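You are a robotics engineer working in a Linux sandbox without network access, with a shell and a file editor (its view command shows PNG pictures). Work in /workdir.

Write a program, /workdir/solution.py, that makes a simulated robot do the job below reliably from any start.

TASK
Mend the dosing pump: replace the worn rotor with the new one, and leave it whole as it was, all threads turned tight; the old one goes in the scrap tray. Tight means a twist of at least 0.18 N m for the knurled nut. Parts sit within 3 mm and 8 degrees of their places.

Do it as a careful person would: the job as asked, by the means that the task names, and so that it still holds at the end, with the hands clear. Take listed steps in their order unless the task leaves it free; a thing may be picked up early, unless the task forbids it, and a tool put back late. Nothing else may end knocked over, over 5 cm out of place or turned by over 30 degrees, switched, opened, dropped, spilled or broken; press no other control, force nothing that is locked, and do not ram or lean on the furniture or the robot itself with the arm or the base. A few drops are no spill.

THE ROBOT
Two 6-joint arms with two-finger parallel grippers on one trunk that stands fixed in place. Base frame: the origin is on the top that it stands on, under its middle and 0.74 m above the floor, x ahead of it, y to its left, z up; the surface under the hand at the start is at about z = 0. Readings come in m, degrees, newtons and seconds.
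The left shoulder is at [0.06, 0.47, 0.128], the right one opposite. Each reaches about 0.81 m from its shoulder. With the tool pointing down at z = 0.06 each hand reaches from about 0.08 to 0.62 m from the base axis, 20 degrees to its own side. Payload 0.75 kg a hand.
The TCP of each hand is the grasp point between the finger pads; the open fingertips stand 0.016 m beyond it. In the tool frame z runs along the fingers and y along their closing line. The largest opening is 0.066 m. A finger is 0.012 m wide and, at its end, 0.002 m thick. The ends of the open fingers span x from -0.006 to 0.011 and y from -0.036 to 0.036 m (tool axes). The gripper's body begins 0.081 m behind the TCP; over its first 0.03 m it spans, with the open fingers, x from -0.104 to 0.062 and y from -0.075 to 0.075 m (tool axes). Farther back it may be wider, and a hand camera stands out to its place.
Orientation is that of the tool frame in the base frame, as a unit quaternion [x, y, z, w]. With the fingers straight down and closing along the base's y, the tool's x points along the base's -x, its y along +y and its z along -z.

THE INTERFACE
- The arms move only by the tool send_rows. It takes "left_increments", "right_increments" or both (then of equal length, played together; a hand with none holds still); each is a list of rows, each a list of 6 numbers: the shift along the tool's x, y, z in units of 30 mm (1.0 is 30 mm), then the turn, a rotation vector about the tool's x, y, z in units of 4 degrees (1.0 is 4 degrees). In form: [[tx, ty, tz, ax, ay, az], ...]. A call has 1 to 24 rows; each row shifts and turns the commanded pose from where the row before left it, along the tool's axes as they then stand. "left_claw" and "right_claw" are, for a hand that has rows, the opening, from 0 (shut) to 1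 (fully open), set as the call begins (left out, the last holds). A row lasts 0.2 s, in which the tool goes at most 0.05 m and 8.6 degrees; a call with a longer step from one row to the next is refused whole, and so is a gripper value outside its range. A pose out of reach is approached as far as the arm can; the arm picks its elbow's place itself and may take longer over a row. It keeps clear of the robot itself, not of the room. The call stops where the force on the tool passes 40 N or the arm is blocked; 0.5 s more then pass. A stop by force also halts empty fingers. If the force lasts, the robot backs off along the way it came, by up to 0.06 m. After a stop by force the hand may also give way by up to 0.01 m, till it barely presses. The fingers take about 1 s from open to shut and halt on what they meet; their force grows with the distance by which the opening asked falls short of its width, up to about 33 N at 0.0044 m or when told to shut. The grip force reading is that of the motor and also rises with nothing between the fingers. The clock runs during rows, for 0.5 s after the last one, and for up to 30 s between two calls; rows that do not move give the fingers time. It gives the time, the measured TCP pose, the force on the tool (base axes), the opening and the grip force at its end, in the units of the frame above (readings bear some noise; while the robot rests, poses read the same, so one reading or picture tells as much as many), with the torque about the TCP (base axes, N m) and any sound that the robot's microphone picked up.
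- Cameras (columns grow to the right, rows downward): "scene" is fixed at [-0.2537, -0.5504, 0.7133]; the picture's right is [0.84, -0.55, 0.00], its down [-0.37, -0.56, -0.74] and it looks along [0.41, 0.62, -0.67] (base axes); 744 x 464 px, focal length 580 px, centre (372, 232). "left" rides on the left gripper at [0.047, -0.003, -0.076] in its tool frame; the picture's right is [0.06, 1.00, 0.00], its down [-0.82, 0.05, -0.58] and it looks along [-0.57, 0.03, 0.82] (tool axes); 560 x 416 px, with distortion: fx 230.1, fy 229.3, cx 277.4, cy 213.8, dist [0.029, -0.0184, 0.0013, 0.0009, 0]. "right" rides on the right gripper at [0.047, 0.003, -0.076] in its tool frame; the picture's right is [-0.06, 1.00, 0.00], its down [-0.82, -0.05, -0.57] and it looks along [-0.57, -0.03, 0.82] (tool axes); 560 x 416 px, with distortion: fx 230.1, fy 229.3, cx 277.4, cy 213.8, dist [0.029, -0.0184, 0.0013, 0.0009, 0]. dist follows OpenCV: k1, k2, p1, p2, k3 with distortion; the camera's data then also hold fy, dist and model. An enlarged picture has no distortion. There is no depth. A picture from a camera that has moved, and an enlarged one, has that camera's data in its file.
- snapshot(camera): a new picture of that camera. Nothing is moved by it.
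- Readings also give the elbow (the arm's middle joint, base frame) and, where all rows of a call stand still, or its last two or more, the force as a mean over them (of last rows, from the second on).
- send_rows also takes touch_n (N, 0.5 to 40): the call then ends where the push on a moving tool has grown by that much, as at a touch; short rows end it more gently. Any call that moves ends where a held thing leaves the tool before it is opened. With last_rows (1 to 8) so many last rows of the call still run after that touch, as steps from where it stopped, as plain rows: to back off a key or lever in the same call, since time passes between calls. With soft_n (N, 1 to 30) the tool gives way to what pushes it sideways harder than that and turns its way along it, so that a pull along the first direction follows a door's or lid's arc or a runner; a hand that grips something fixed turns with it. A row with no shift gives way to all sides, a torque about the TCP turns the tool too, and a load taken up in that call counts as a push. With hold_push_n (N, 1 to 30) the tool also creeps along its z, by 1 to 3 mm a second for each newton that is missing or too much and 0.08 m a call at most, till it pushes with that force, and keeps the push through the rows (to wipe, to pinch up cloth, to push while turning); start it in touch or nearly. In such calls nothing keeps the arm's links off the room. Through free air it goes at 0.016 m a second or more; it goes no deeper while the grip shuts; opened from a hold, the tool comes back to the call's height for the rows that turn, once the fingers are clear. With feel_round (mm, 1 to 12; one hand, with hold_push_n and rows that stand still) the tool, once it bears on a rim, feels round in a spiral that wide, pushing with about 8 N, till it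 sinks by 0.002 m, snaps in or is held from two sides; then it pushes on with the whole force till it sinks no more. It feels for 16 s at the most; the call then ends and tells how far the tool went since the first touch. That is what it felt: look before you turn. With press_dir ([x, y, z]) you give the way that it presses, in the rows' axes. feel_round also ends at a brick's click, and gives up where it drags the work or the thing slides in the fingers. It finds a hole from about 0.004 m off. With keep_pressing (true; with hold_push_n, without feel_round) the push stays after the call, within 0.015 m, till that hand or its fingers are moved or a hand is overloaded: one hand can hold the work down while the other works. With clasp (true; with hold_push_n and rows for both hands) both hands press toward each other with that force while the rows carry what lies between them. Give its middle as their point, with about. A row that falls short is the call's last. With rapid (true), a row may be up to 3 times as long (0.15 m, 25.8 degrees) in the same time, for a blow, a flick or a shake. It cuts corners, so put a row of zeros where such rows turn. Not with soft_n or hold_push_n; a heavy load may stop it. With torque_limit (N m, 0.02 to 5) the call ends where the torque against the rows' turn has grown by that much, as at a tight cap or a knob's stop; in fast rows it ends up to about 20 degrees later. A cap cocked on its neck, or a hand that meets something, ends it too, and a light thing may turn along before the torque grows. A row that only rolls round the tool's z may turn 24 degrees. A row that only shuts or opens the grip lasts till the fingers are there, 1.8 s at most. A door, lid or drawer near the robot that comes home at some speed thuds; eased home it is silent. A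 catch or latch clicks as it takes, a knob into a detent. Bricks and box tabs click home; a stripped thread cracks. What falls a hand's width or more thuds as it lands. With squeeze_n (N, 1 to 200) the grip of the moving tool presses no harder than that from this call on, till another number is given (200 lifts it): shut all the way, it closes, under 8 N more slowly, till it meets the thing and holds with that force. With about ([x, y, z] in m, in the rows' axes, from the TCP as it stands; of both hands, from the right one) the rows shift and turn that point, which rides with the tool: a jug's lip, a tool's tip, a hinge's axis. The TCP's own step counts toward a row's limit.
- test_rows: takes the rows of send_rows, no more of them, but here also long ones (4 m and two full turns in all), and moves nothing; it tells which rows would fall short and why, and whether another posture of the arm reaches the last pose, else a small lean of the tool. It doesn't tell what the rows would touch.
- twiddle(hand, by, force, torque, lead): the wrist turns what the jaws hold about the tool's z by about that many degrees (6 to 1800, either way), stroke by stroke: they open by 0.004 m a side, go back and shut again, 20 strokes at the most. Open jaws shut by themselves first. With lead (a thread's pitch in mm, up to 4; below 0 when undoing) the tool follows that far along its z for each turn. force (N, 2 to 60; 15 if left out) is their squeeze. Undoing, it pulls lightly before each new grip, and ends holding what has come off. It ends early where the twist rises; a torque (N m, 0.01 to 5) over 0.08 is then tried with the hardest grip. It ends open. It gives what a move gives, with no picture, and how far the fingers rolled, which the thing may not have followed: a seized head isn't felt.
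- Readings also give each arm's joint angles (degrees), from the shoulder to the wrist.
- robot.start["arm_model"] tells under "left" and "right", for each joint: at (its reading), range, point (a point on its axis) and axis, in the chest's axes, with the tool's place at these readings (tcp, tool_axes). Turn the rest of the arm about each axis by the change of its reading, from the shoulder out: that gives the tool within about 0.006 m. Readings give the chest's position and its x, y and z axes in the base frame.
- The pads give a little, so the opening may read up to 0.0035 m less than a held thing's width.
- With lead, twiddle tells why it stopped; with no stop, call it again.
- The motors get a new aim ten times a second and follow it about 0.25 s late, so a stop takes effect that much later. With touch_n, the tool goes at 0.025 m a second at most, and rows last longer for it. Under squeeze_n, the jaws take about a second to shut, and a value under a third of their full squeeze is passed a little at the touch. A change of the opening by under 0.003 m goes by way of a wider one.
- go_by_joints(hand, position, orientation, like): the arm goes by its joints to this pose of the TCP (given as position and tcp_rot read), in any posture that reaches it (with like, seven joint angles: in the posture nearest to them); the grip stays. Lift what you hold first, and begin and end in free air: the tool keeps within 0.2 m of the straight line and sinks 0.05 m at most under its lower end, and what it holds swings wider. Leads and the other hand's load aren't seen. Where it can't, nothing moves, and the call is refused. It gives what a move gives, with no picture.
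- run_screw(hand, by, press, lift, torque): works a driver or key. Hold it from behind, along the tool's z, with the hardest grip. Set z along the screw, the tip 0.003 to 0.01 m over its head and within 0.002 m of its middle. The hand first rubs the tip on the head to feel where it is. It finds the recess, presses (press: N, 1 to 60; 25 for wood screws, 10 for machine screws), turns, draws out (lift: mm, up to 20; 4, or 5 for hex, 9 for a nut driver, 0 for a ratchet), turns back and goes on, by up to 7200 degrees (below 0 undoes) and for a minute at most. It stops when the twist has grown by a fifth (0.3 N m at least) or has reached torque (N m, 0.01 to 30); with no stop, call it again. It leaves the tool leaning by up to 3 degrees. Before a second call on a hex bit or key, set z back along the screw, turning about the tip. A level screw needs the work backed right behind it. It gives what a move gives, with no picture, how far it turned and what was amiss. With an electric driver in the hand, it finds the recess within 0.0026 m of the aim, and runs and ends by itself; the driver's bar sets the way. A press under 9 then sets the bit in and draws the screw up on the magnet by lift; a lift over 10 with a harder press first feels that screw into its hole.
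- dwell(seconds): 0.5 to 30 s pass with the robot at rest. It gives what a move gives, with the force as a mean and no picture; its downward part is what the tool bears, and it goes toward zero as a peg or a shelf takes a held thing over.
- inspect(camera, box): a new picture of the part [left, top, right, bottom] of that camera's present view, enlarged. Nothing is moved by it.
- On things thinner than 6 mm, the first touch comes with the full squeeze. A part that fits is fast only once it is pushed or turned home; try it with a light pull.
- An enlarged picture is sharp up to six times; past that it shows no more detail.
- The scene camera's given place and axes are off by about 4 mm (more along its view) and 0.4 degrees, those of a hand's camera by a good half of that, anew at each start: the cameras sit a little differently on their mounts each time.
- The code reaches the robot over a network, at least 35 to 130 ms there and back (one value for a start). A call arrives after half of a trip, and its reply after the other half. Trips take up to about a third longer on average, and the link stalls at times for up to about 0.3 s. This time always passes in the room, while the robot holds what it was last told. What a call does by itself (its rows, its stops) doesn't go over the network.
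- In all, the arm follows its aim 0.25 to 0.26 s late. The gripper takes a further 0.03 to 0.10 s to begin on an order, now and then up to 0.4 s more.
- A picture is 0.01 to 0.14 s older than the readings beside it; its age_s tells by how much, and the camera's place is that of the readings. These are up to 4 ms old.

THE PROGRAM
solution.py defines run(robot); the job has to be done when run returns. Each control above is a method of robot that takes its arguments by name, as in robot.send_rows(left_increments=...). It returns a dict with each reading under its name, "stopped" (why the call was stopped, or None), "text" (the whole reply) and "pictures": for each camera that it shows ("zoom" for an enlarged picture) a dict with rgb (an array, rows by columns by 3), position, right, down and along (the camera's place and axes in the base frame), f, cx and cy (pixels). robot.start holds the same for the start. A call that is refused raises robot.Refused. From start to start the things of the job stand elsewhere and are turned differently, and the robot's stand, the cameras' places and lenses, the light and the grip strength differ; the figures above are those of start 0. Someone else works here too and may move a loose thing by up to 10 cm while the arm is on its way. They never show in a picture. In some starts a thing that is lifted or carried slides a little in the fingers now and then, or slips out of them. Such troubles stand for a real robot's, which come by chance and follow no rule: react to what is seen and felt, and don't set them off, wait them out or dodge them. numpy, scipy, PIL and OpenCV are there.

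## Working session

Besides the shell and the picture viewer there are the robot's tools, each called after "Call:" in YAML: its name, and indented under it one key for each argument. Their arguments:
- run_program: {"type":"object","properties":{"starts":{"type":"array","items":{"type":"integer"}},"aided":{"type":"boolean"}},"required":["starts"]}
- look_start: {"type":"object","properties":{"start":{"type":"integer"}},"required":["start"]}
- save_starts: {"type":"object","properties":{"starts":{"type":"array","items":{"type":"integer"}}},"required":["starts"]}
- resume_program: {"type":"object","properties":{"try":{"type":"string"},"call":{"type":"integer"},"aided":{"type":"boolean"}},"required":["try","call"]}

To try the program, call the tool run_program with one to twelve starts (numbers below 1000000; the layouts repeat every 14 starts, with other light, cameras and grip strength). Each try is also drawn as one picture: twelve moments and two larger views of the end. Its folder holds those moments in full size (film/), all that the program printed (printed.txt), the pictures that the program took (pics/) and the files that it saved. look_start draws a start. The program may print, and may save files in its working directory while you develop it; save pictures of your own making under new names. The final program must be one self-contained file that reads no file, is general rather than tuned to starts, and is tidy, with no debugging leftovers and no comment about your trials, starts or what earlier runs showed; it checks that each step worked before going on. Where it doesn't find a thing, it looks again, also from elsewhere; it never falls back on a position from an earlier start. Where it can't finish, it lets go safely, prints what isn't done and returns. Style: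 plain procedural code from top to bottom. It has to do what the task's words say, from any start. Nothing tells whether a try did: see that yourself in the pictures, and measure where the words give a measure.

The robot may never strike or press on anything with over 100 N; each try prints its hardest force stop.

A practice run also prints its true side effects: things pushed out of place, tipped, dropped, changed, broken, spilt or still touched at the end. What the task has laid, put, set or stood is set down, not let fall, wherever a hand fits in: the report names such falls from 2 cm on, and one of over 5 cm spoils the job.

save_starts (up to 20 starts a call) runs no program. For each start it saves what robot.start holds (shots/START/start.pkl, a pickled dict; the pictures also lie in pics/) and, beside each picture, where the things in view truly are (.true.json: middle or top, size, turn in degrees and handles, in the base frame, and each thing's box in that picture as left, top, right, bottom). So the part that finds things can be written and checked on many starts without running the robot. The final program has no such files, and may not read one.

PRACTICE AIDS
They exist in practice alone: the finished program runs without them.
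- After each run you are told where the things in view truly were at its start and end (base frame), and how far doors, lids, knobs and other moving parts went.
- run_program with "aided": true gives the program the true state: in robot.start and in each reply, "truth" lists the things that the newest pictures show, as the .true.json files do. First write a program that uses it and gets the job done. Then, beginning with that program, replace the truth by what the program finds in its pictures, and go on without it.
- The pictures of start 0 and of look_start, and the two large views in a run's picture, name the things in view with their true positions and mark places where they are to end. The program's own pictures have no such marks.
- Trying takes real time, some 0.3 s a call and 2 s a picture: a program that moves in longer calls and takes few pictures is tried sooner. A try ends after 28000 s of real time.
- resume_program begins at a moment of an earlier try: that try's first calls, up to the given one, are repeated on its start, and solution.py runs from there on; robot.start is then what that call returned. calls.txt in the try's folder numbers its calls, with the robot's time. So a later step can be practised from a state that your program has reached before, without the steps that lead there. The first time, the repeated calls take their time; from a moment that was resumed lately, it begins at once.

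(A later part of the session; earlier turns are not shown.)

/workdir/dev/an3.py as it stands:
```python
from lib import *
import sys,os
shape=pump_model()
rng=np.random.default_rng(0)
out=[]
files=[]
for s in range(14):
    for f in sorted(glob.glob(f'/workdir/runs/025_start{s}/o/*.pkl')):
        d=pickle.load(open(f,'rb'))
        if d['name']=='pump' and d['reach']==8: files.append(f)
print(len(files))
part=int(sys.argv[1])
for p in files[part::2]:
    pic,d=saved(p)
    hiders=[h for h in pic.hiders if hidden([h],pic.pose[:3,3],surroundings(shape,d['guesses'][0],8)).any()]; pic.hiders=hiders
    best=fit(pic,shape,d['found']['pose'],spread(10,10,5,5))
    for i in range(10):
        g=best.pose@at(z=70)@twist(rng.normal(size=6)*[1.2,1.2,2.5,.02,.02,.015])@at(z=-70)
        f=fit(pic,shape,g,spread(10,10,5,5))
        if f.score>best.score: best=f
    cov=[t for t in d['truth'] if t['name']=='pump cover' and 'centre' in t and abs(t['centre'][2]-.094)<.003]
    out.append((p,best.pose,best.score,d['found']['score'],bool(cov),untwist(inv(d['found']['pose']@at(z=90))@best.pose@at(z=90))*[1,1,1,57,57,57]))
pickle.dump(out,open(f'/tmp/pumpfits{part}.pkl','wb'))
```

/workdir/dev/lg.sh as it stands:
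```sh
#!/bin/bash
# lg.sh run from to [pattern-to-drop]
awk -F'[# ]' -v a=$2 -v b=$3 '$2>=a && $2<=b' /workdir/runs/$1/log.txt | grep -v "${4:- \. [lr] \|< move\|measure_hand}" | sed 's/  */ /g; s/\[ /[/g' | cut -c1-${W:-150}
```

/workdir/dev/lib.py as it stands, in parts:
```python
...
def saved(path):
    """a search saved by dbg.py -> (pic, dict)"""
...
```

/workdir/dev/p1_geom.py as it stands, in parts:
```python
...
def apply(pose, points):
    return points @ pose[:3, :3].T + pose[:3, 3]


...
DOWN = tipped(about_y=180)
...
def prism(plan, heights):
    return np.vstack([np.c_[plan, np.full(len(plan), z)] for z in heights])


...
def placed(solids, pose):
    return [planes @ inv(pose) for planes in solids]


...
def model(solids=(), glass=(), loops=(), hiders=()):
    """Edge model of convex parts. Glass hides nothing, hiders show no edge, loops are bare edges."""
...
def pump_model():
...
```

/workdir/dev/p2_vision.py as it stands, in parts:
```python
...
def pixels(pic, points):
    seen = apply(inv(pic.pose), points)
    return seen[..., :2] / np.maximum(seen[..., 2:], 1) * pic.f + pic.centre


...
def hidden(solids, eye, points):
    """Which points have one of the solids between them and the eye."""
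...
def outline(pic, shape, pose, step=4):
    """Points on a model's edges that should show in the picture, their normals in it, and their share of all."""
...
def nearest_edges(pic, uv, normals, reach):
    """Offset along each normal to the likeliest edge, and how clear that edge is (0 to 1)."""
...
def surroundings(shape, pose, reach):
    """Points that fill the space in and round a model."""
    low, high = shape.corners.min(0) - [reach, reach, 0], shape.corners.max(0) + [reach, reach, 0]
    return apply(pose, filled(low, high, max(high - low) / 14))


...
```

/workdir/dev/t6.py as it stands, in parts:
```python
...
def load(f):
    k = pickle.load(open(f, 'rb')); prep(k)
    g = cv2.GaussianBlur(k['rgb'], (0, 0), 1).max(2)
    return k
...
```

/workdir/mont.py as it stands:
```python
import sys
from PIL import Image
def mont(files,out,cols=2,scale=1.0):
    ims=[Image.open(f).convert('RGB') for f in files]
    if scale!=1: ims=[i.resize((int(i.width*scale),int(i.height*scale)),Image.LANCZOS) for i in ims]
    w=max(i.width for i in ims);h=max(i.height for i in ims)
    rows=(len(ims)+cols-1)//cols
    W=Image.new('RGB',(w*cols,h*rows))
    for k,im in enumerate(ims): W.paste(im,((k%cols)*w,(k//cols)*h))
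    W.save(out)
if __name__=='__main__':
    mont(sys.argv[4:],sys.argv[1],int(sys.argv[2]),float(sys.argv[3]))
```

```bash
cd /workdir; W=170 dev/lg.sh 025_start9 241 262 "< move\| \. [lr] \|TRUTH"; W=170 dev/lg.sh 025_start8 336 347 "< move\| \. [lr] \|TRUTH"; W=170 dev/lg.sh 025_start1 222 239 "< move\| \. [lr] \|TRUTH"; ls runs/025_start9/o/02[46]*.jpg runs/025_start8/o/034*.jpg runs/025_start1/o/02[23]*.jpg
```

```text
#241 545s see worn rotor 0.71/1.00 [177.8 -239.3 2.9 y0.6 t0.2] moved [0.2 -0. -1.1] [0.2 0. 0. ] off[1.8 -5.4 -1.4] 1
#241 545s STEP 5 mount new rotor real 1216
#241 545s < plan (left [0.0 0.0 34.0 y-90.0 t0.0] [134.6 2.0 66.0 y-96.8 t0.0])
#241 545s > take left new rotor [0.0 0.0 34.0 y-90.0 t0.0]
#241 545s > calibrate left
#242 547s > travel left [63.1 202.7 93.0 y4.3 t0.0]
#242 547s > travel right [253.0 -699.8 300.0 y-50.0 t0.0]
#247 564s < measure_hand None err [-1.7 -1.8 1. 2.5 1.1 1.3] [-1.6 -10.4 -6.1] pump [134.6 2.0 0.0 y-96.8 t0.0] off[0.6 -6. 0. ] 0
#248 564s see new rotor 0.39/1.00 [64.3 202.0 3.7 y95.8 t0.4] moved [-0.7 -1.1 -0.3] [-0.3 0.1 1.5] off[-2.8 -5.9 -0.6] 2
#248 564s TROUBLE the new rotor is not where it was @ mount bring take see_standing
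#249 564s > take_stock
#251 569s > find_again new rotor
#251 569s > find new rotor [63.1 202.7] 140
#253 569s see new rotor 0.31/0.17 [61.3 221.8 2.0 y-169.2 t0.0] moved [1.8 1. -0. ] [0. -0. 13.9] off[-5.7 13.8 -2.4] -83
#254 569s see new rotor 0.32/0.17 [56.8 182.8 2.0 y-0.7 t0.0] moved [-2.4 -11.9 0. ] [0. 0. -0.7] off[-10.2 -25.2 -2.3] 85
#254 569s > calibrate left
#254 569s > travel left [63.1 230.7 200.0 y-0.0 t0.0]
#257 572s see new rotor 0.60/1.00 [62.7 202.9 1.0 y95.2 t0.3] moved [-3.5 1.5 -1. ] [-0.1 0.3 -11. ] off[-4.4 -5.1 -3.3] 1
#257 572s < find True [62.7 202.9 4.0 y95.2 t0.0]
#257 572s < plan (left [0.0 0.0 34.0 y-90.0 t0.0] [134.6 2.0 66.0 y-96.8 t0.0])
#257 572s > take left new rotor [0.0 0.0 34.0 y-90.0 t0.0]
#257 572s > calibrate left
#258 576s > travel left [62.7 202.9 93.0 y5.2 t0.0]
#260 577s < measure_hand None err [-1.7 -1.8 1. 2.5 1.1 1.3] [-1.6 -10.4 -6.1] pump [134.6 2.0 0.0 y-96.8 t0.0] off[0.6 -6. 0. ] 0
#261 577s see new rotor 0.39/1.00 [64.2 202.8 3.6 y94.9 t0.3] moved [-0.1 -1.5 -0.4] [-0.3 -0. -0.3] off[-2.9 -5.2 -0.7] 1
#261 577s TROUBLE the new rotor is not where it was @ mount bring take see_standing
#262 577s END pics 87 real 1264
#336 646s see cover 0.70/0.87 [161.0 -17.1 82.7 y-114.5 t0.7] moved [-1.1 -0.8 -1.3] [-0.3 0.7 -0.2] off[-2. -2.3 -1.5] -1
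#336 646s STEP 7 mount nut real 1265
#336 646s < plan (right [0.0 0.0 28.0 y60.0 t0.0] [142.3 -60.4 94.0 y-114.4 t0.0])
#336 646s > take right nut [0.0 0.0 28.0 y60.0 t0.0]
#336 646s > calibrate right
#337 649s > travel right [261.1 -72.9 83.4 y-54.9 t0.0]
#341 657s < measure_hand None err [-0.3 -0.5 1.1 1. -1.3 -0.3] [-3.2 0.1 -0. ] pump [161.3 -18.5 0.0 y-114.4 t0.0] off[-1.7 -1.5 -0. ] -0
#342 657s see nut 0.04/1.00 [275.6 -78.1 0.4 y-129.4 t0.0] moved [-1.1 15.4 0. ] [0. -0. -15.5] off[14.6 87.9 0.2] -1 TRUE TILT 180
#342 657s TROUBLE the nut is not where it was @ mount bring take see_standing
#343 657s > take_stock
#345 663s > find_again nut
#345 663s > find nut [261.1 -72.9] 140
#347 663s see nut 0.37/1.00 [247.6 -171.4 2.0 y-2.7 t0.0] moved [2.6 1.4 -0. ] [0. -0. -3.7] off[-13.4 -5.4 1.7] 5 TRUE TILT 180
#347 663s > calibrate right
#347 663s > travel right [261.1 -44.9 200.0 y-0.0 t0.0]
#222 477s < settle miss [0.4 0.9 1.5 0.1 0. -0.2]
#226 484s see worn rotor 0.68/1.00 [191.2 -18.6 -1.0 y-85.6 t0.1] moved [0.6 -0.2 -1. ] [0.1 -0. 0.1] off[1.1 -0.6 -1.3] 0
#226 484s < plan (right [0.0 0.0 34.0 y90.0 t0.0] [144.6 -178.7 4.0 y75.5 t0.0])
#226 484s > take right worn rotor [0.0 0.0 34.0 y90.0 t0.0]
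#226 484s > calibrate right
#227 486s > travel right [150.6 22.3 215.0 y-0.0 t0.0]
#227 486s > travel left [280.1 470.0 300.0 y-0.0 t0.0]
#233 501s see fingers 0.98/0.88 [149.6 25.8 209.9 y0.3 t0.5] moved [-0.5 2.1 2.6] [0. -0. -0.2] 
#233 501s < measure_mount True [47.9 1.4 -77.9]
#234 501s see pump 0.70/0.88 [181.2 114.1 -3.8 y-88.0 t3.8] moved [0.5 26.5 -2.4] [8.1 3.8 3.5] off[18.1 -7.5 -3.9] -2
#234 501s < measure_hand True err [-0.8 -0.2 -0.2 3.8 -0.4 -2.3] [2.3 -0.9 -0.4] pump [160.6 122.3 0.0 y-85.8 t0.0] off[0.6 -0.7 0. ] 0
#235 522s > travel right [191.2 -18.6 88.0 y4.4 t0.0]
#237 524s < measure_hand None err [-0.8 -0.2 -0.2 3.8 -0.4 -2.3] [2.3 -0.9 -0.4] pump [160.6 122.3 0.0 y-85.8 t0.0] off[0.6 -0.7 0. ] 0
#238 524s see worn rotor 0.06/1.00 [188.1 -5.6 -0.9 y-87.0 t0.0] moved [-13.3 -2.1 0. ] [-0. 0. -1.4] off[-50.9 76.4 -1.3] 3
#238 524s TROUBLE the worn rotor is not where it was @ scrap bring bring take see_standing
#239 524s > take_stock
runs/025_start1/o/0226_061.jpg
runs/025_start1/o/0233_062.jpg
runs/025_start1/o/0234_063.jpg
runs/025_start1/o/0238_064.jpg
runs/025_start8/o/0342_082.jpg
runs/025_start8/o/0347_083.jpg
runs/025_start9/o/0241_066.jpg
runs/025_start9/o/0248_067.jpg
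runs/025_start9/o/0261_071.jpg
```

```bash
cd /workdir/dev; cat > tt.py <<'E'
import pickle,glob,sys
for run in sys.argv[2:]:
    last=[]
    for f in sorted(glob.glob(f'/workdir/runs/{run}/o/*.pkl')):
        d=pickle.load(open(f,'rb'))
        for t in d['truth'] or []:
            if t['name']==sys.argv[1] and 'centre' in t and t['centre'][2]<.04:
                v=(t['centre'],t['yaw'],t['tilt'])
                if v not in last[-3:]: print(run,d['call'],v); last.append(v)
E
python3 tt.py 'knurled nut' 025_start8; cd ..; python3 mont.py /tmp/m.png 2 1 runs/025_start8/o/0342_082.jpg runs/025_start8/o/0347_083.jpg runs/025_start9/o/0248_067.jpg runs/025_start1/o/0238_064.jpg; W=170 dev/lg.sh 025_start8 105 113 "TRUTH"; cat /tmp/bash_jobs.1000/20eed52095d6/std*
```

```text
025_start8 113 ([0.264, -0.071, 0.016], -130.0, 0)
025_start8 206 ([0.22, 0.129, 0.016], 8.0, 0)
025_start8 342 ([0.261, -0.166, 0.016], 132.0, 180)
#105 219s . r 6 pos [265.8 -69.8 133.9] q [63.3 20.6 0. 80. -1.3 81.3 -5.5] F [-6. -12.4 -4.6] Mz -0.04 o 24.2 
#105 219s < move [261.5 -69.9 132.4 y68.9 t0.9] for [262.3 -69.2 135.0 y69.2 t0.7] part [260.9 -71.6 102.8 y-115.1 t0.5]
#106 221s . r 7 pos [267.3 -66.1 57.6] q [63.4 25.4 0. 87.4 -1.4 68.6 -5.8] F [1. 2.2 4.7] Mz -0.08 o 24.2 
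#106 221s < move [263.1 -66.7 56.5 y69.3 t0.5] for [262.3 -69.2 54.6 y69.2 t0.7] part [262.6 -68.2 26.9 y-114.6 t0.2]
#107 221s < measure_hand None err [-0.4 -0.6 1.1 1. -1.4 -0.5] [-3.9 -0.1 -0.6] pump [161.1 -19.0 0.0 y-114.7 t0.0] off[-1.9 -1. -0. ] 0
#108 221s see nut 0.66/0.96 [262.6 -68.1 26.9 y-114.5 t0.2] moved [-0. 0. 0.] [0. 0. -0.9] off[-2.4 -2.2 0.7] -5
#108 221s < check_grasp grasp [1.6 -0.1 1.6 -0.4 -0.5 3.8]
#109 223s . r 3 pos [265.7 -68.6 37.2] q [63.4 26.5 0. 89.8 -1.4 65.2 -5.8] F [0.9 1.1 4.4] Mz -0.05 o 24.2 
#109 223s < move [261.5 -69.3 36.2 y69.4 t0.7] for [262.3 -69.2 38.6 y69.0 t0.7] part [261.0 -70.8 6.6 y-114.4 t0.2]
#109 223s < settle miss [0.3 0.8 2.4 -0.1 0.1 -0.4]
#110 226s . r 12 {'touch_n': 8} pos [265.7 -70.5 31.3] q [63.5 26.9 0. 90.5 -1.8 64.3 -4.9] F [0.6 0.6 -1.1] Mz 0.01 o 24.2 ["stopped in row 8 (right hand): the force on 
#110 226s < move [261.5 -71.2 30.4 y68.8 t0.8] for [262.3 -69.2 24.6 y69.0 t0.7] part [261.1 -72.9 0.7 y-115.1 t0.2]
#111 228s . r 5 {'squeeze_n': 200, 'right_claw': 0.55} pos [265. -72. 31.4] q [63.5 26.9 0. 90.5 -1.8 64.8 -5.1] F [-0.8 -4.5 -0.1] Mz -0.02 o 36.1 
#112 230s . r 7 pos [264.5 -73.8 68.6] q [63.5 24. 0. 87.6 -1.8 71.3 -5.1] F [0.4 0.8 -7.3] Mz -0.02 o 36.1 
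#112 230s < move [260.2 -74.3 67.3 y68.9 t1.9] for [260.7 -72.7 70.4 y69.0 t1.5]
#113 230s see nut 0.72/1.00 [261.1 -72.9 0.4 y-114.9 t0.1] moved [-0. 0. 0.4] [-0.1 0.1 -0.9] off[-2.9 -1.9 0.2] -5
#113 230s STEP 2 set_aside nut real 619
#113 230s > unscrew nut
#113 230s > go_to_nut nut -1
#113 230s > calibrate left

real	16m44.128s
user	32m42.698s
sys	0m3.705s
612
612
```

View /tmp/m.png

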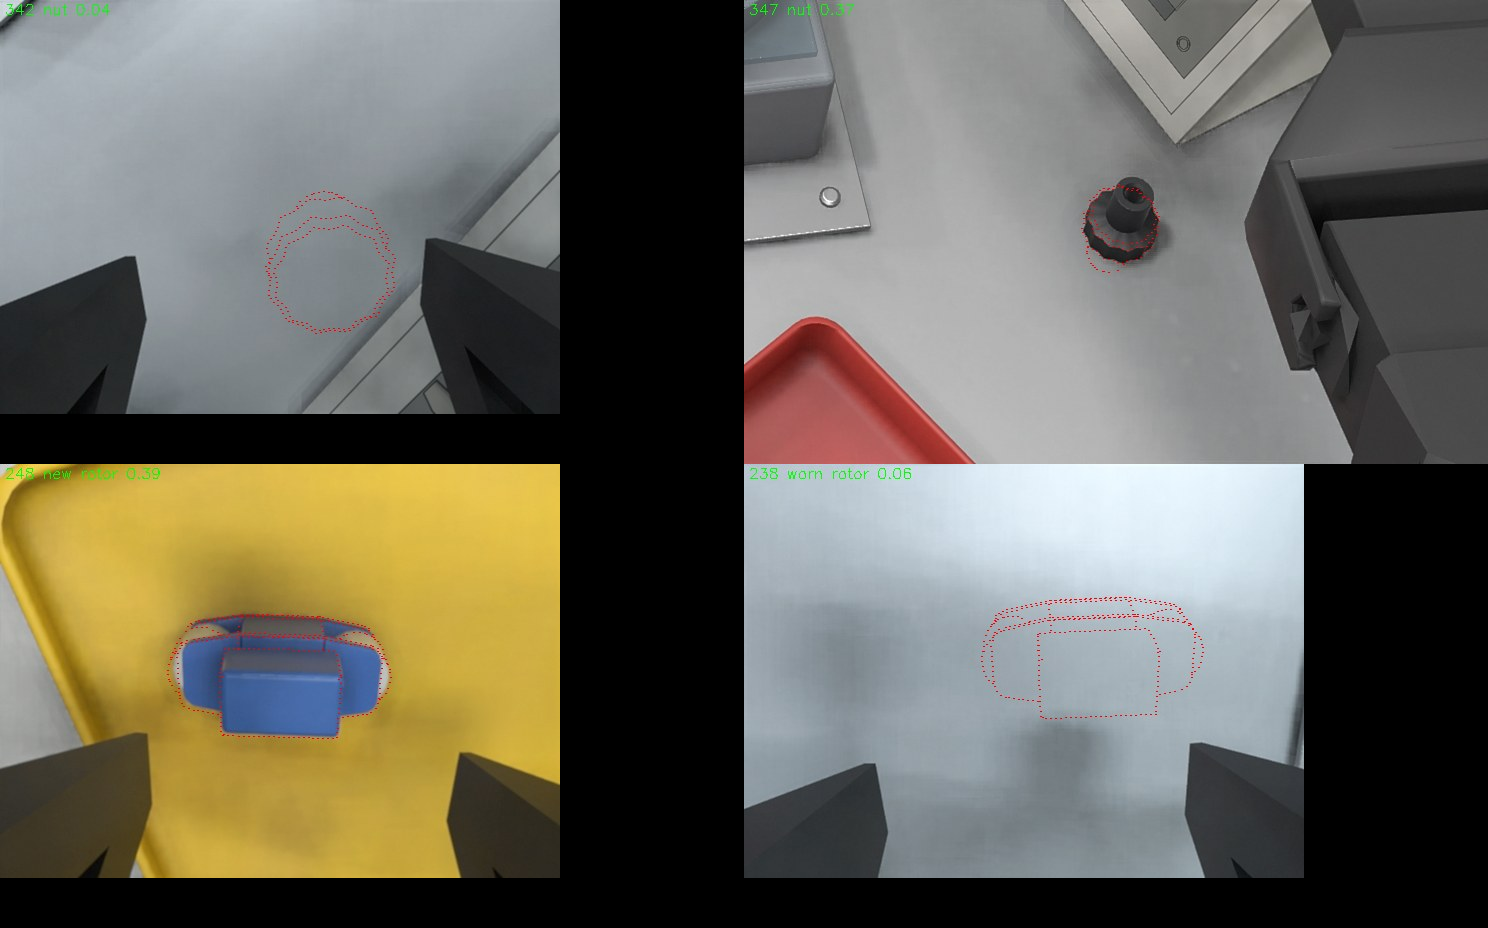

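```bash
cd /workdir; W=130 dev/lg.sh 025_start8 113 342 "xxxx" | grep "travel\|put_down\|STEP\|heard" | cut -c1-90 | tail -32; ls runs/025_start8/film; grep -n "heard" runs/025_start*/log.txt | cut -c1-60,200-330
```

```text
#113 230s STEP 2 set_aside nut real 619
#114 232s > travel left [151.1 -19.0 215.0 y-0.0 t0.0]
#114 232s > travel right [280.1 -470.0 300.0 y-0.0 t0.0]
#122 264s > travel left [180.4 22.8 156.0 y145.1 t0.0]
#177 380s > travel left [180.3 24.7 177.0 y65.7 t0.0]
#196 408s > put_down left [220.3 124.7 0.0 y22.4 t0.0]
#196 408s > travel left [221.7 125.2 55.6 y-155.5 t0.5]
#206 433s STEP 3 set_aside cover real 950
#207 437s > travel right [161.2 -17.8 161.0 y65.6 t0.0]
#207 437s > travel left [280.1 470.0 300.0 y-0.0 t0.0]
#225 466s > put_down right [241.2 -187.8 0.0 y112.4 t0.0]
#225 466s > travel right [241.5 -188.3 47.8 y-67.5 t0.3]
#235 487s STEP 4 scrap worn rotor real 1028
#236 489s > travel right [161.2 -18.1 155.0 y65.7 t0.0]
#248 508s > put_down right [75.3 -223.7 4.0 y7.9 t0.0]
#248 508s > travel right [74.9 -223.7 60.7 y-171.5 t1.6]
#260 531s STEP 5 mount new rotor real 1096
#261 533s > travel left [171.6 327.7 93.0 y-72.5 t0.0]
#261 533s > travel right [280.1 -470.0 300.0 y-0.0 t0.0]
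#282 562s > travel left [161.7 -17.2 140.1 y66.0 t0.3]
#298 588s STEP 6 mount cover real 1183
#299 591s > travel right [241.8 -183.8 75.9 y-67.3 t0.0]
#299 591s > travel left [280.1 470.0 300.0 y-0.0 t0.0]
#319 624s > travel right [161.1 -18.6 146.6 y65.5 t0.2]
#336 646s STEP 7 mount nut real 1265
#337 649s > travel right [261.1 -72.9 83.4 y-54.9 t0.0]
00_0s.png
01_36s.png
02_88s.png
03_117s.png
04_148s.png
05_190s.png
06_278s.png
07_352s.png
08_443s.png
09_555s.png
10_739s.png
11_852s.png
runs/025_start1/log.txt:599:#291 603s   . l 5 {'squeeze_n': 
runs/025_start1/log.txt:600:#291 603s   STOP left ['heard: t
```

```bash
cd /workdir; python3 - <<'E'
import pickle,glob
for f in sorted(glob.glob('/workdir/runs/025_start8/o/*.pkl')):
    d=pickle.load(open(f,'rb'))
    if 220<d['call']<350: print(d['call'],[(t['centre'],t['tilt']) for t in d['truth'] or [] if t['name']=='knurled nut' and 'centre' in t and t['centre'][1]<0],end='; ')
E
W=130 dev/lg.sh 025_start8 336 342 "xxxx" | cut -c1-150
```

```text
221 [([0.264, -0.071, 0.016], 0)]; 225 [([0.264, -0.071, 0.016], 0)]; 229 [([0.264, -0.071, 0.016], 0)]; 235 [([0.264, -0.071, 0.016], 0)]; 239 [([0.264, -0.071, 0.016], 0)]; 242 [([0.264, -0.071, 0.016], 0)]; 244 [([0.264, -0.071, 0.016], 0)]; 248 [([0.264, -0.071, 0.016], 0)]; 253 [([0.264, -0.071, 0.016], 0)]; 260 [([0.264, -0.071, 0.016], 0)]; 268 [([0.264, -0.071, 0.016], 0)]; 273 [([0.264, -0.071, 0.016], 0)]; 278 [([0.264, -0.071, 0.016], 0)]; 282 [([0.264, -0.071, 0.016], 0)]; 286 [([0.264, -0.071, 0.016], 0)]; 288 [([0.264, -0.071, 0.016], 0)]; 289 [([0.264, -0.071, 0.016], 0)]; 294 [([0.264, -0.071, 0.016], 0)]; 297 [([0.264, -0.071, 0.016], 0)]; 298 [([0.264, -0.071, 0.016], 0)]; 306 [([0.264, -0.071, 0.016], 0)]; 312 [([0.264, -0.071, 0.016], 0)]; 315 [([0.264, -0.071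, 0.016], 0)]; 319 [([0.264, -0.071, 0.016], 0)]; 322 [([0.264, -0.071, 0.016], 0)]; 324 [([0.264, -0.071, 0.016], 0)]; 325 [([0.264, -0.071, 0.016], 0)]; 332 [([0.264, -0.071, 0.016], 0)]; 335 [([0.264, -0.071, 0.016], 0)]; 336 [([0.264, -0.071, 0.016], 0)]; 342 [([0.261, -0.166, 0.016], 180)]; 347 [([0.261, -0.166, 0.016], 180)]; #336 646s see cover 0.70/0.87 [161.0 -17.1 82.7 y-114.5 t0.7] moved [-1.1 -0.8 -1.3] [-0.3 0.7 -0.2] off[-2. -2.3 -1.5] -1
#336 646s STEP 7 mount nut real 1265
#336 646s < plan (right [0.0 0.0 28.0 y60.0 t0.0] [142.3 -60.4 94.0 y-114.4 t0.0])
#336 646s > take right nut [0.0 0.0 28.0 y60.0 t0.0]
#336 646s > calibrate right
#337 649s . r 5 {'squeeze_n': 200, 'right_claw': 0.61} pos [164.9 -18. 131.6] q [77.3 22.7 0. 77.1 -0.8 80.9 11.5] F [1.1 4.8 0.4]
#337 649s > travel right [261.1 -72.9 83.4 y-54.9 t0.0]
#338 651s . r 1 pos [164.8 -18.6 135.9] q [77.3 22.3 0. 76.8 -0.8 81.4 11.4] F [-0.5 1.1 -6.8] Mz 0.04 o 39.7 
#338 651s < move [160.7 -18.5 133.9 y65.8 t0.3] for [160.8 -18.0 135.0 y65.8 t0.1]
#339 655s . r 19 pos [266.4 -71.1 142.7] q [63. 18.9 0. 80.7 -0.7 80.4 117.4] F [8.3 15.9 2.7] Mz 0.03 o 39.7 
#339 655s < move [262.2 -70.9 140.6 y-54.6 t0.7] for [261.1 -72.9 135.0 y-54.9 t0.0]
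#340 657s . r 5 pos [264.7 -72. 84. ] q [63. 22.1 0. 87.3 -0.5 71.6 118. ] F [1.6 2.1 5. ] Mz 0.01 o 39.7 
#340 657s < move [260.4 -72.2 82.2 y-55.2 t0.5] for [261.1 -72.9 83.4 y-54.9 t0.0]
#341 657s < measure_hand None err [-0.3 -0.5 1.1 1. -1.3 -0.3] [-3.2 0.1 -0. ] pump [161.3 -18.5 0.0 y-114.4 t0.0] off[-1.7 -1.5 -
#342 657s see nut 0.04/1.00 [275.6 -78.1 0.4 y-129.4 t0.0] moved [-1.1 15.4 0. ] [0. -0. -15.5] off[14.6 87.9 0.2] -1 TRUE TILT 18
#342 657s TROUBLE the nut is not where it was @ mount bring take see_standing
```

```bash
cd /workdir/dev
cat > an4.py <<'E'
from lib import *
fits=pickle.load(open('/tmp/pumpfits0.pkl','rb'))+pickle.load(open('/tmp/pumpfits1.pkl','rb'))
for cov in (True,False):
    F=[f for f in fits if f[4]==cov]
    print(cov,len(F),'best',np.percentile([f[2] for f in F],[1,10,50,90]),'was',np.percentile([f[3] for f in F],[1,10,50,90]))
    print(' rms',np.sqrt(np.mean([f[5]**2 for f in F],0)),'p95',np.percentile(np.abs([f[5] for f in F]),95,axis=0), 'mean',np.mean([f[5] for f in F],0))
shape=pump_model()
rows=[]
for p,pose,sc,_,cov,_ in fits[::2]:
    pic,d=saved(p)
    pts,nor,_=outline(pic,shape,pose,4)
    off,clear=nearest_edges(pic,pixels(pic,pts),nor,5)
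    loc=apply(inv(pose),pts); dist=apply(inv(pic.pose),pts)[:,2]
    rows.append(np.c_[loc,off,clear,dist/pic.f,np.full(len(pts),cov)])
R=np.vstack(rows); x,y,z=R[:,:3].T; r=np.hypot(x,y); rs=np.hypot(abs(x)-46,y)
cls={'base x':(z<4.2)&(abs(x)>84),'base y':(z<4.2)&(abs(y)>59),'screw':(z>5)&(z<6)&(abs(x)>60),'body foot':(z<4.2)&(abs(x)<57)&(abs(y)<47),
 'body vert':(z>6)&(z<61.9)&(r>50),'body 62':(abs(z-62)<.1),'body 64.8':(abs(z-64.8)<.05)&((abs(x)>50)|(abs(y)>40))&(rs>9.5),'ring top':(abs(r-36.85)<.2)&(z>83.9),'ring vert':(abs(r-36.85)<.2)&(z<83.9)&(z>64.9),
 'inner':(abs(r-31)<.2)&(z>83.9),'boss top':(abs(rs-8.9)<.1)&(z>83.9),'boss vert':(abs(rs-8.9)<.1)&(z<83.9),'stud':(rs<3.1),'barb':(y<-30)&(z>68)&(z<82)&(abs(r-36.85)>.3)}
for k,m in cls.items():
    s=k.ljust(10)
    for cov in (1,0):
        q=R[m&(R[:,6]==cov)]
        s+=f' | n {len(q):6d} clear {q[:,4].mean():.2f} in1px {np.mean(q[:,4]*(abs(q[:,3])<1)):.2f} in2px {np.mean(q[:,4]*(abs(q[:,3])<2)):.2f}' if len(q) else ' | -'
    print(s)
E
OMP_NUM_THREADS=1 python3 an4.py
```

```text
True 540 best [0.52 0.55 0.6  0.66] was [0.42 0.5  0.56 0.63]
 rms [0.52 0.34 0.56 0.67 0.41 0.21] p95 [1.39 0.63 1.17 1.32 0.96 0.5 ] mean [ 0.03 -0.01  0.05  0.03  0.08  0.  ]
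False 72 best [0.5  0.6  0.66 0.72] was [0.43 0.57 0.63 0.7 ]
 rms [1.61 0.32 1.49 0.46 0.51 0.21] p95 [0.53 0.47 0.63 0.8  0.62 0.27] mean [-0.28  0.07  0.24 -0.01 -0.1   0.01]
base x     | n  13802 clear 0.93 in1px 0.86 in2px 0.90 | n   1503 clear 0.96 in1px 0.87 in2px 0.94
base y     | n  18776 clear 0.96 in1px 0.90 in2px 0.93 | n   1957 clear 0.97 in1px 0.82 in2px 0.91
screw      | n   2951 clear 0.96 in1px 0.60 in2px 0.87 | n    723 clear 0.94 in1px 0.53 in2px 0.86
body foot  | n   3162 clear 0.96 in1px 0.65 in2px 0.86 | n    342 clear 0.91 in1px 0.76 in2px 0.84
body vert  | n   1224 clear 0.91 in1px 0.49 in2px 0.67 | n    128 clear 0.99 in1px 0.37 in2px 0.79
body 62    | n  37707 clear 0.90 in1px 0.55 in2px 0.64 | n   5624 clear 0.96 in1px 0.59 in2px 0.67
body 64.8  | n  39370 clear 0.76 in1px 0.22 in2px 0.39 | n   5553 clear 0.78 in1px 0.17 in2px 0.33
ring top   | n  41793 clear 0.83 in1px 0.58 in2px 0.76 | n   5103 clear 0.92 in1px 0.80 in2px 0.88
ring vert  | n   1005 clear 0.85 in1px 0.50 in2px 0.72 | n    254 clear 0.89 in1px 0.70 in2px 0.86
inner      | n  38023 clear 0.90 in1px 0.72 in2px 0.85 | n   4380 clear 0.98 in1px 0.93 in2px 0.97
boss top   | n  12332 clear 0.84 in1px 0.57 in2px 0.77 | n   2806 clear 0.96 in1px 0.66 in2px 0.85
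boss vert  | n   4264 clear 0.78 in1px 0.52 in2px 0.69 | n    459 clear 0.83 in1px 0.64 in2px 0.76
stud       | n   4104 clear 0.90 in1px 0.52 in2px 0.70 | n   1733 clear 0.86 in1px 0.56 in2px 0.71
barb       | n  19816 clear 0.86 in1px 0.57 in2px 0.77 | n   3270 clear 0.91 in1px 0.70 in2px 0.82
```

```bash
cd /workdir/dev; cat > an5.py <<'E'
from lib import *
import sys
from scipy.optimize import minimize
fits=pickle.load(open('/tmp/pumpfits0.pkl','rb'))+pickle.load(open('/tmp/pumpfits1.pkl','rb'))
full=pump_model()
sel=[f for f in fits if not f[4] and f[2]>.6][::2]+[f for f in fits if f[4] and f[2]>.58][::9]
pics=[]
for p,pose,*_ in sel:
    pic,d=saved(p); pic.hiders=[h for h in pic.hiders if hidden([h],pic.pose[:3,3],surroundings(full,pose,8)).any()]+placed(full.opaque[1:-1],pose); pics.append((pic,pose))
print(len(pics))
def rblock(hx,hy,z,c):
    a=np.radians(np.add.outer([0,90,180,270],[0.01,30,60,89.99]).ravel()); way=np.c_[np.cos(a),np.sin(a)]
    return prism(np.sign(way)*[hx-c,hy-c]+c*way,z)
def body(hx,hy,top,R):
    return np.vstack([rblock(hx,hy,[4],R)]+[rblock(hx-R+R*np.cos(a),hy-R+R*np.cos(a),[top-R+R*np.sin(a)],max(R*np.cos(a),.05)) for a in np.radians([0,30,60,90])])
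def score(v):
    m=model([body(*v)]); s=[]
    for pic,pose in pics:
        pts,nor,_=outline(pic,m,pose,8)
        if len(pts)<5: continue
        off,clear=nearest_edges(pic,pixels(pic,pts),nor,4); s.append(clear*np.exp(-off**2/1.5))
    return np.concatenate(s).mean()
for v in ([56,46,66,4],[56,46,66,6],[56,46,64,4],[56,46,65,3],[56,46,64,2]): print(v,score(v),flush=True)
r=minimize(lambda v:-score(v),[56,46,65,4],method='Nelder-Mead',options=dict(maxfev=70,initial_simplex=np.array([56,46,65,4])+np.vstack([np.zeros(4),np.diag([.5,.5,1,1])])))
print(r.x,r.fun)
E
time OMP_NUM_THREADS=1 python3 an5.py
```

```text
72
[56, 46, 66, 4] 0.5764286227568256
[56, 46, 66, 6] 0.4355290134655268
[56, 46, 64, 4] 0.4383275547466582
[56, 46, 65, 3] 0.588559377645776
[56, 46, 64, 2] 0.5794720133493981
[55.9  45.86 65.78  3.75] -0.6336483479786079
real	0m45.640s
user	0m44.318s
sys	0m1.111s
```

```bash
cd /workdir; W=190 dev/lg.sh 025_start1 273 295 "TRUTH\|measure_hand\|calibrate"; python3 dev/tt.py 'new rotor' 025_start1
```

```text
#273 570s see worn rotor 0.66/1.00 [144.3 -180.2 4.6 y75.4 t0.3] moved [0.2 0.2 0.6] [0.3 0. -0. ] off[0.4 -4.2 0.3] 0
#273 570s STEP 5 mount new rotor real 1233
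#273 570s < plan (left [0.0 0.0 34.0 y-90.0 t0.0] [160.6 122.3 66.0 y-85.8 t0.0])
#273 570s > take left new rotor [0.0 0.0 34.0 y-90.0 t0.0]
#274 572s . l 5 {'squeeze_n': 200, 'left_claw': 0.61} pos [282.3 480.5 300.1] q [1.9 -23.9 0. 99.9 -5.3 104.5 -1.5] F [-5.8 -0.4 -7.7] Mz -0.06 o 39.8 
#274 572s > travel left [64.9 101.9 89.0 y6.3 t0.0]
#274 572s > travel right [280.1 -470.0 300.0 y-0.0 t0.0]
#275 577s . r 18 pos [279.5 -478.4 294.5] q [0.3 -23.8 0. 100.8 -2.8 104.7 2.1] F [-5.7 -0.1 -6.7] Mz 0.06 o 25.5 
#275 577s < move [281.2 -470.8 294.8 y-0.1 t1.5] for [280.1 -470.0 300.0 y-0.0 t0.0]
#276 578s . r 1 pos [278.2 -477.8 300.8] q [1.1 -24.5 0. 100.1 -3.6 105. 2.6] F [1.7 -1. -5.9] Mz 0.07 o 25.5 
#276 578s < move [279.9 -470.1 301.0 y0.0 t0.3] for [280.1 -470.0 300.0 y-0.0 t0.0]
#277 584s . l 24 pos [114.3 166.4 118.9] q [84. -4.5 0. 117. -6.7 69.3 85.9] F [-0.6 5.6 -0.3] Mz 0.03 o 39.8 
#278 585s . l 5 pos [70.7 99.1 82.3] q [91.2 9.2 0. 107.2 -5.9 65.1 94.1] F [1.2 8.4 0.3] Mz 0.08 o 39.8 
#278 585s < move [65.5 102.4 83.0 y6.6 t1.1] for [64.9 101.9 89.0 y6.3 t0.0]
#279 586s . l 1 pos [70.6 96.6 85.9] q [91.3 8.6 0. 107.3 -6. 64.5 94.1] F [0.1 -12.1 -1.3] Mz 0.03 o 39.8 
#279 586s < move [65.6 99.9 86.6 y6.6 t0.2] for [64.9 101.9 89.0 y6.3 t0.0]
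#280 586s see pump 0.59/0.61 [158.8 121.4 -0.0 y-85.5 t0.0] moved [0.7 -1.8 -0. ] [-0. -0. 0.3] off[-1.2 -1.5 -0. ] 0
#281 586s see new rotor 0.64/1.00 [65.1 101.8 -0.7 y96.4 t0.5] moved [-0.1 -0.2 -0.7] [-0.4 -0.2 0.1] off[2. -1.2 -1. ] 0
#282 589s . l 6 pos [67.2 97.5 52.2] q [91.5 11.6 0. 110.4 -5.8 58.4 94.1] F [0.6 -1.4 4.4] Mz -0.04 o 39.8 
#282 589s < move [64.8 101.9 53.1 y6.2 t0.2] for [65.1 101.8 55.3 y6.4 t0.0]
#283 590s . l 1 pos [67.2 97.7 54.7] q [91.4 11.2 0. 110.4 -5.4 58.6 93.8] F [0.1 -2. -7. ] Mz -0.08 o 39.8 
#283 590s < move [64.8 102.0 55.7 y6.2 t0.3] for [65.1 101.8 55.3 y6.4 t0.0]
#283 590s < settle miss [0.3 0.2 -0.4 0.2 0.2 0.2]
#284 590s see new rotor 0.66/1.00 [65.3 102.4 -1.7 y96.2 t0.2] moved [0.6 -0.3 -1. ] [-0.2 0. -0.2] off[2.3 -0.6 -2. ] 0
#285 592s . l 4 pos [67.2 98.2 29.9] q [91.3 14. 0. 111.9 -5.6 54.7 94.1] F [-0.5 -1.8 6.2] Mz 0.09 o 40.1 
#285 592s < move [65.5 102.4 31.0 y6.4 t0.2] for [65.3 102.4 32.3 y6.2 t0.0]
#285 592s < settle miss [-0.2 -0.1 1.3 -0.2 0.1 -0.2]
#286 592s see new rotor 0.68/0.91 [65.5 102.9 -1.3 y96.2 t0.1] moved [0.4 -0.2 0.4] [-0.1 0.1 -0. ] off[2.5 -0.1 -1.7] 0
#287 594s . l 5 {'squeeze_n': 200, 'left_claw': 0.0} pos [67.1 98. 29.5] q [91.3 14. 0. 111.9 -5.5 54.6 94. ] F [0. -0.8 -0.3] Mz -0.07 o 37.4 
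#287 594s TROUBLE the fingers did not get hold of the new rotor @ mount bring take
#288 594s > take_stock
#289 600s . l 22 pos [70.6 98. 160.3] q [91.3 3.9 0. 98.5 -5.6 78. 93.9] F [-0.6 -2.3 -6.6] Mz -0.03 o 37.4 
#289 600s < move [65.7 102.7 160.8 y6.1 t0.0] for [65.5 102.2 160.0 y6.3 t0.1]
#290 601s . r 5 {'squeeze_n': 200, 'right_claw': 0.55} pos [278.6 -477.8 302.8] q [1.3 -24.5 0. 99.8 -3.7 105.2 2.7] F [-2.7 0.3 -0.3] Mz 0.02 o 35.8 
#290 601s < plan (left [0.0 0.0 34.0 y-90.0 t0.0] [160.6 122.3 66.0 y-85.8 t0.0])
#290 601s > take left new rotor [0.0 0.0 34.0 y-90.0 t0.0]
#291 603s . l 5 {'squeeze_n': 200, 'left_claw': 0.61} pos [70.6 97.2 161.1] q [91.3 3.8 0. 98.4 -5.6 77.9 93.8] F [0.2 -2.3 0.3] Mz 0.00 o 40.2 ['heard: thud']
#291 603s STOP left ['heard: thud']
#291 603s > travel left [65.5 102.9 87.7 y6.2 t0.0]
#292 604s . l 4 pos [69.4 98.2 85.5] q [91.3 8.4 0. 107.6 -5.7 64.3 93.8] F [-0.8 -0.3 4. ] Mz -0.02 o 40.2 
#292 604s < move [66.0 102.6 86.3 y6.0 t0.0] for [65.5 102.9 87.7 y6.2 t0.0]
#293 604s see pump 0.59/0.62 [160.6 122.3 0.2 y-85.8 t0.1] moved [-0. 0. 0.2] [0. -0.1 -0. ] off[0.6 -0.6 0.2] 0
#294 604s see new rotor 0.08/1.00 [73.9 116.6 -1.3 y89.3 t0.0] moved [12.7 -9.8 0. ] [-0. -0. -6.8] off[-8.1 149.6 -1.7] -10
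#294 604s TROUBLE the new rotor is not where it was @ mount bring take see_standing
#295 604s END pics 94 real 1283
025_start1 3 ([0.063, 0.103, 0.016], -84.0, 0)
025_start1 293 ([0.082, -0.033, 0.016], -81.0, 0)
```

```bash
cd /workdir; for s in 2 4 10 13; do echo "== $s"; grep -v "STEP" runs/025_start$s/printed.txt | cut -c1-170; done;  W=170 dev/lg.sh 025_start2 312 332 "TRUTH\|measure_hand\|calibrate\| \. [lr] "
```

```text
== 2
#326 712s TROUBLE the cover does not show between the fingers @ mount insert check_grasp
#379 782s TROUBLE the nut does not sit in its place @ mount insert check_seated
#458 916s TRUTH MOVED dosing pump [0.155, -0.002, 0.05] -89.0 -> [0.157, -0.004, 0.05] -90.0
#566 1092s END pics 171 real 1967
== 4
#493 895s TRUTH MOVED dosing pump [0.165, -0.007, 0.05] -91.0 -> [0.169, -0.007, 0.05] -93.0
#527 951s END pics 143 real 1789
== 10
#232 534s TROUBLE the cover is not where it was @ set_aside put_down see_standing
#277 613s TROUBLE the new rotor is not where it was @ mount bring take see_standing
#323 675s TROUBLE the cover is not where it was @ mount bring take see_standing
#546 1064s END pics 172 real 1887
== 13
#261 549s TROUBLE the new rotor is not where it was @ mount bring take see_standing
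#522 973s END pics 145 real 1775
#312 692s < move [274.7 261.8 42.2 y-9.1 t0.3] for [274.2 262.2 43.0 y-9.3 t0.0]
#312 692s < settle miss [-0.6 -0.3 0.8 0.2 -0.2 -0.2]
#313 692s see cover 0.73/0.88 [273.8 262.4 -1.6 y80.7 t0.2] moved [0.1 0.4 -0.6] [-0.2 -0. -0. ] off[-2.3 1.4 -1.8] -0
#314 693s < move [274.1 261.9 20.4 y-9.2 t0.1] for [273.8 262.4 20.4 y-9.3 t0.0]
#314 693s < settle miss [-0.4 -0.4 0. 0.1 0.1 -0.1]
#315 693s see cover 0.61/0.81 [273.5 262.4 -1.0 y80.7 t0.1] moved [0. 0.3 0.5] [0.1 -0. 0. ] off[-2.5 1.4 -1.3] -0
#317 698s < move [272.9 263.4 47.7 y-9.5 t0.3] for [273.6 262.2 47.1 y-9.5 t0.1] part [272.9 263.6 27.6 y80.7 t0.2]
#319 699s see cover 0.58/0.81 [273.8 263.0 28.1 y80.5 t0.5] moved [-0.3 -0.3 -0.3] [-0.3 -0. -0.1] off[-2.2 2. -2.1] 1
#319 699s < check_grasp grasp [-0.1 -0.1 -1.5 -0.1 -0.3 -0.2]
#319 699s > insert left [-0.0 0.0 84.0 y0.0 t0.0] 100
#319 699s > travel left [156.2 2.6 145.5 y-177.5 t0.3]
#320 703s < move [274.4 262.3 111.2 y-9.8 t0.7] for [273.6 263.2 110.0 y-9.6 t0.2] part [274.8 262.1 90.7 y80.4 t0.9]
#322 709s < move [155.0 1.4 142.9 y-177.5 t0.7] for [156.2 2.6 145.5 y-177.5 t0.3] part [154.9 1.6 122.4 y-87.3 t0.5]
#323 709s see pump 0.63/0.86 [156.0 2.2 0.2 y-87.4 t0.1] moved [0.4 -0.1 0.2] [-0. 0.1 -0. ] off[1.1 2.2 0.2] -0
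#324 712s < move [155.7 -0.3 132.4 y-177.8 t0.4] for [156.2 2.2 128.5 y-177.5 t0.3] part [155.7 -0.3 111.9 y-87.6 t0.1]
#325 712s see pump 0.57/0.83 [156.2 2.2 0.2 y-87.3 t0.0] moved [0.2 0.1 0.2] [-0. 0. 0.] off[1.2 2.1 0.2] -0
#326 712s see cover 0.31/0.80 [155.4 0.0 110.2 y-87.9 t0.9] moved [-0.3 -0.2 -1.5] [0.6 0.7 -0.3] off[1.3 1.9 -1.1] -4
#326 712s TROUBLE the cover does not show between the fingers @ mount insert check_grasp
#327 712s > take_stock
#328 714s < move [156.6 1.3 150.6 y-178.1 t0.9] for [155.7 -0.3 160.0 y-177.8 t0.4] part [156.4 1.7 130.1 y-87.9 t0.8]
#328 714s < plan (left [0.1 0.1 20.5 y-90.2 t0.3] [156.2 2.2 84.0 y-87.3 t0.0])
#328 714s > insert left [-0.0 -0.0 84.0 y-0.0 t0.0] 100
#328 714s > travel left [156.3 2.1 145.5 y-177.5 t0.3]
#329 715s < move [156.8 1.7 145.6 y-177.4 t0.3] for [156.3 2.1 145.5 y-177.5 t0.3] part [156.7 1.8 125.1 y-87.3 t0.0]
#330 715s see pump 0.62/0.86 [156.2 2.7 -0.3 y-87.4 t0.1] moved [-0.5 0.1 -0.3] [-0. 0.1 -0.1] off[1.2 2.6 -0.3] -0
#331 718s < move [156.4 2.2 129.6 y-177.2 t0.4] for [156.3 2.1 128.5 y-177.5 t0.3] part [156.3 2.2 109.1 y-87.0 t0.1]
#332 718s see pump 0.57/0.81 [156.4 2.0 0.6 y-87.3 t0.0] moved [0.2 0.2 0.6] [0. -0. 0.] off[1.4 2. 0.6] -0
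```

```bash
cd /workdir; for s in 10 13; do python3 dev/tt.py 'new rotor' 025_start$s;python3 dev/tt.py 'pump cover' 025_start$s; done; for a in "2 326" "2 379" "10 232" "10 277" "10 323" "13 261"; do set -- $a; grep "^#$2 .* see" runs/025_start$1/log.txt | sed 's/  */ /g'; done; python3 mont.py /tmp/m.png 3 0.8 runs/025_start2/o/0326*.jpg runs/025_start2/o/0379*.jpg runs/025_start10/o/0232*.jpg runs/025_start10/o/0277*.jpg runs/025_start10/o/0323*.jpg runs/025_start13/o/0261*.jpg
```

```text
025_start10 4 ([0.038, -0.274, 0.02], 145.0, 0)
025_start10 225 ([0.13, -0.257, 0.035], 111.0, 1)
025_start10 232 ([0.129, -0.256, 0.014], 111.0, 0)
025_start13 3 ([0.084, 0.215, 0.02], -177.0, 0)
025_start13 261 ([0.093, 0.266, 0.02], -130.0, 0)
025_start13 221 ([0.171, 0.276, 0.014], -85.0, 0)
#326 712s see cover 0.31/0.80 [155.4 0.0 110.2 y-87.9 t0.9] moved [-0.3 -0.2 -1.5] [ 0.6 0.7 -0.3] off[ 1.3 1.9 -1.1] -4
#379 782s see nut 0.80/1.00 [158.5 -44.1 91.4 y-87.5 t0.6] moved [ 0.1 0.3 -2.6] [-0.5 -0.3 -0.9] off[ 1.6 2. -2.8] -5
#232 534s see cover 0.35/0.89 [130.6 -253.9 5.0 y110.9 t0.2] moved [ 0.9 -0. 1. ] [-0.1 -0.1 0.2] off[1.6 2.1 0.8] -0
#232 534s TROUBLE the cover is not where it was @ set_aside put_down see_standing
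#277 613s see new rotor 0.38/1.00 [36.1 -270.0 5.7 y145.1 t0.1] moved [-0.8 -0.4 1.4] [-0.1 -0.1 -1.1] off[-1.9 3.9 1.3] 0
#277 613s TROUBLE the new rotor is not where it was @ mount bring take see_standing
#323 675s see cover 0.34/0.87 [131.0 -253.1 4.0 y110.7 t0.1] moved [-4.1 0.7 0.3] [-0.1 -0.1 -0. ] off[ 2. 2.9 -0.3] -0
#323 675s TROUBLE the cover is not where it was @ mount bring take see_standing
#261 549s see new rotor 0.08/0.95 [79.0 209.8 4.0 y2.3 t0.0] moved [-5.9 -6.9 -0. ] [ 0. -0. -0.7] off[-14. -56.2 -0.4] -48
#261 549s TROUBLE the new rotor is not where it was @ mount bring take see_standing
```

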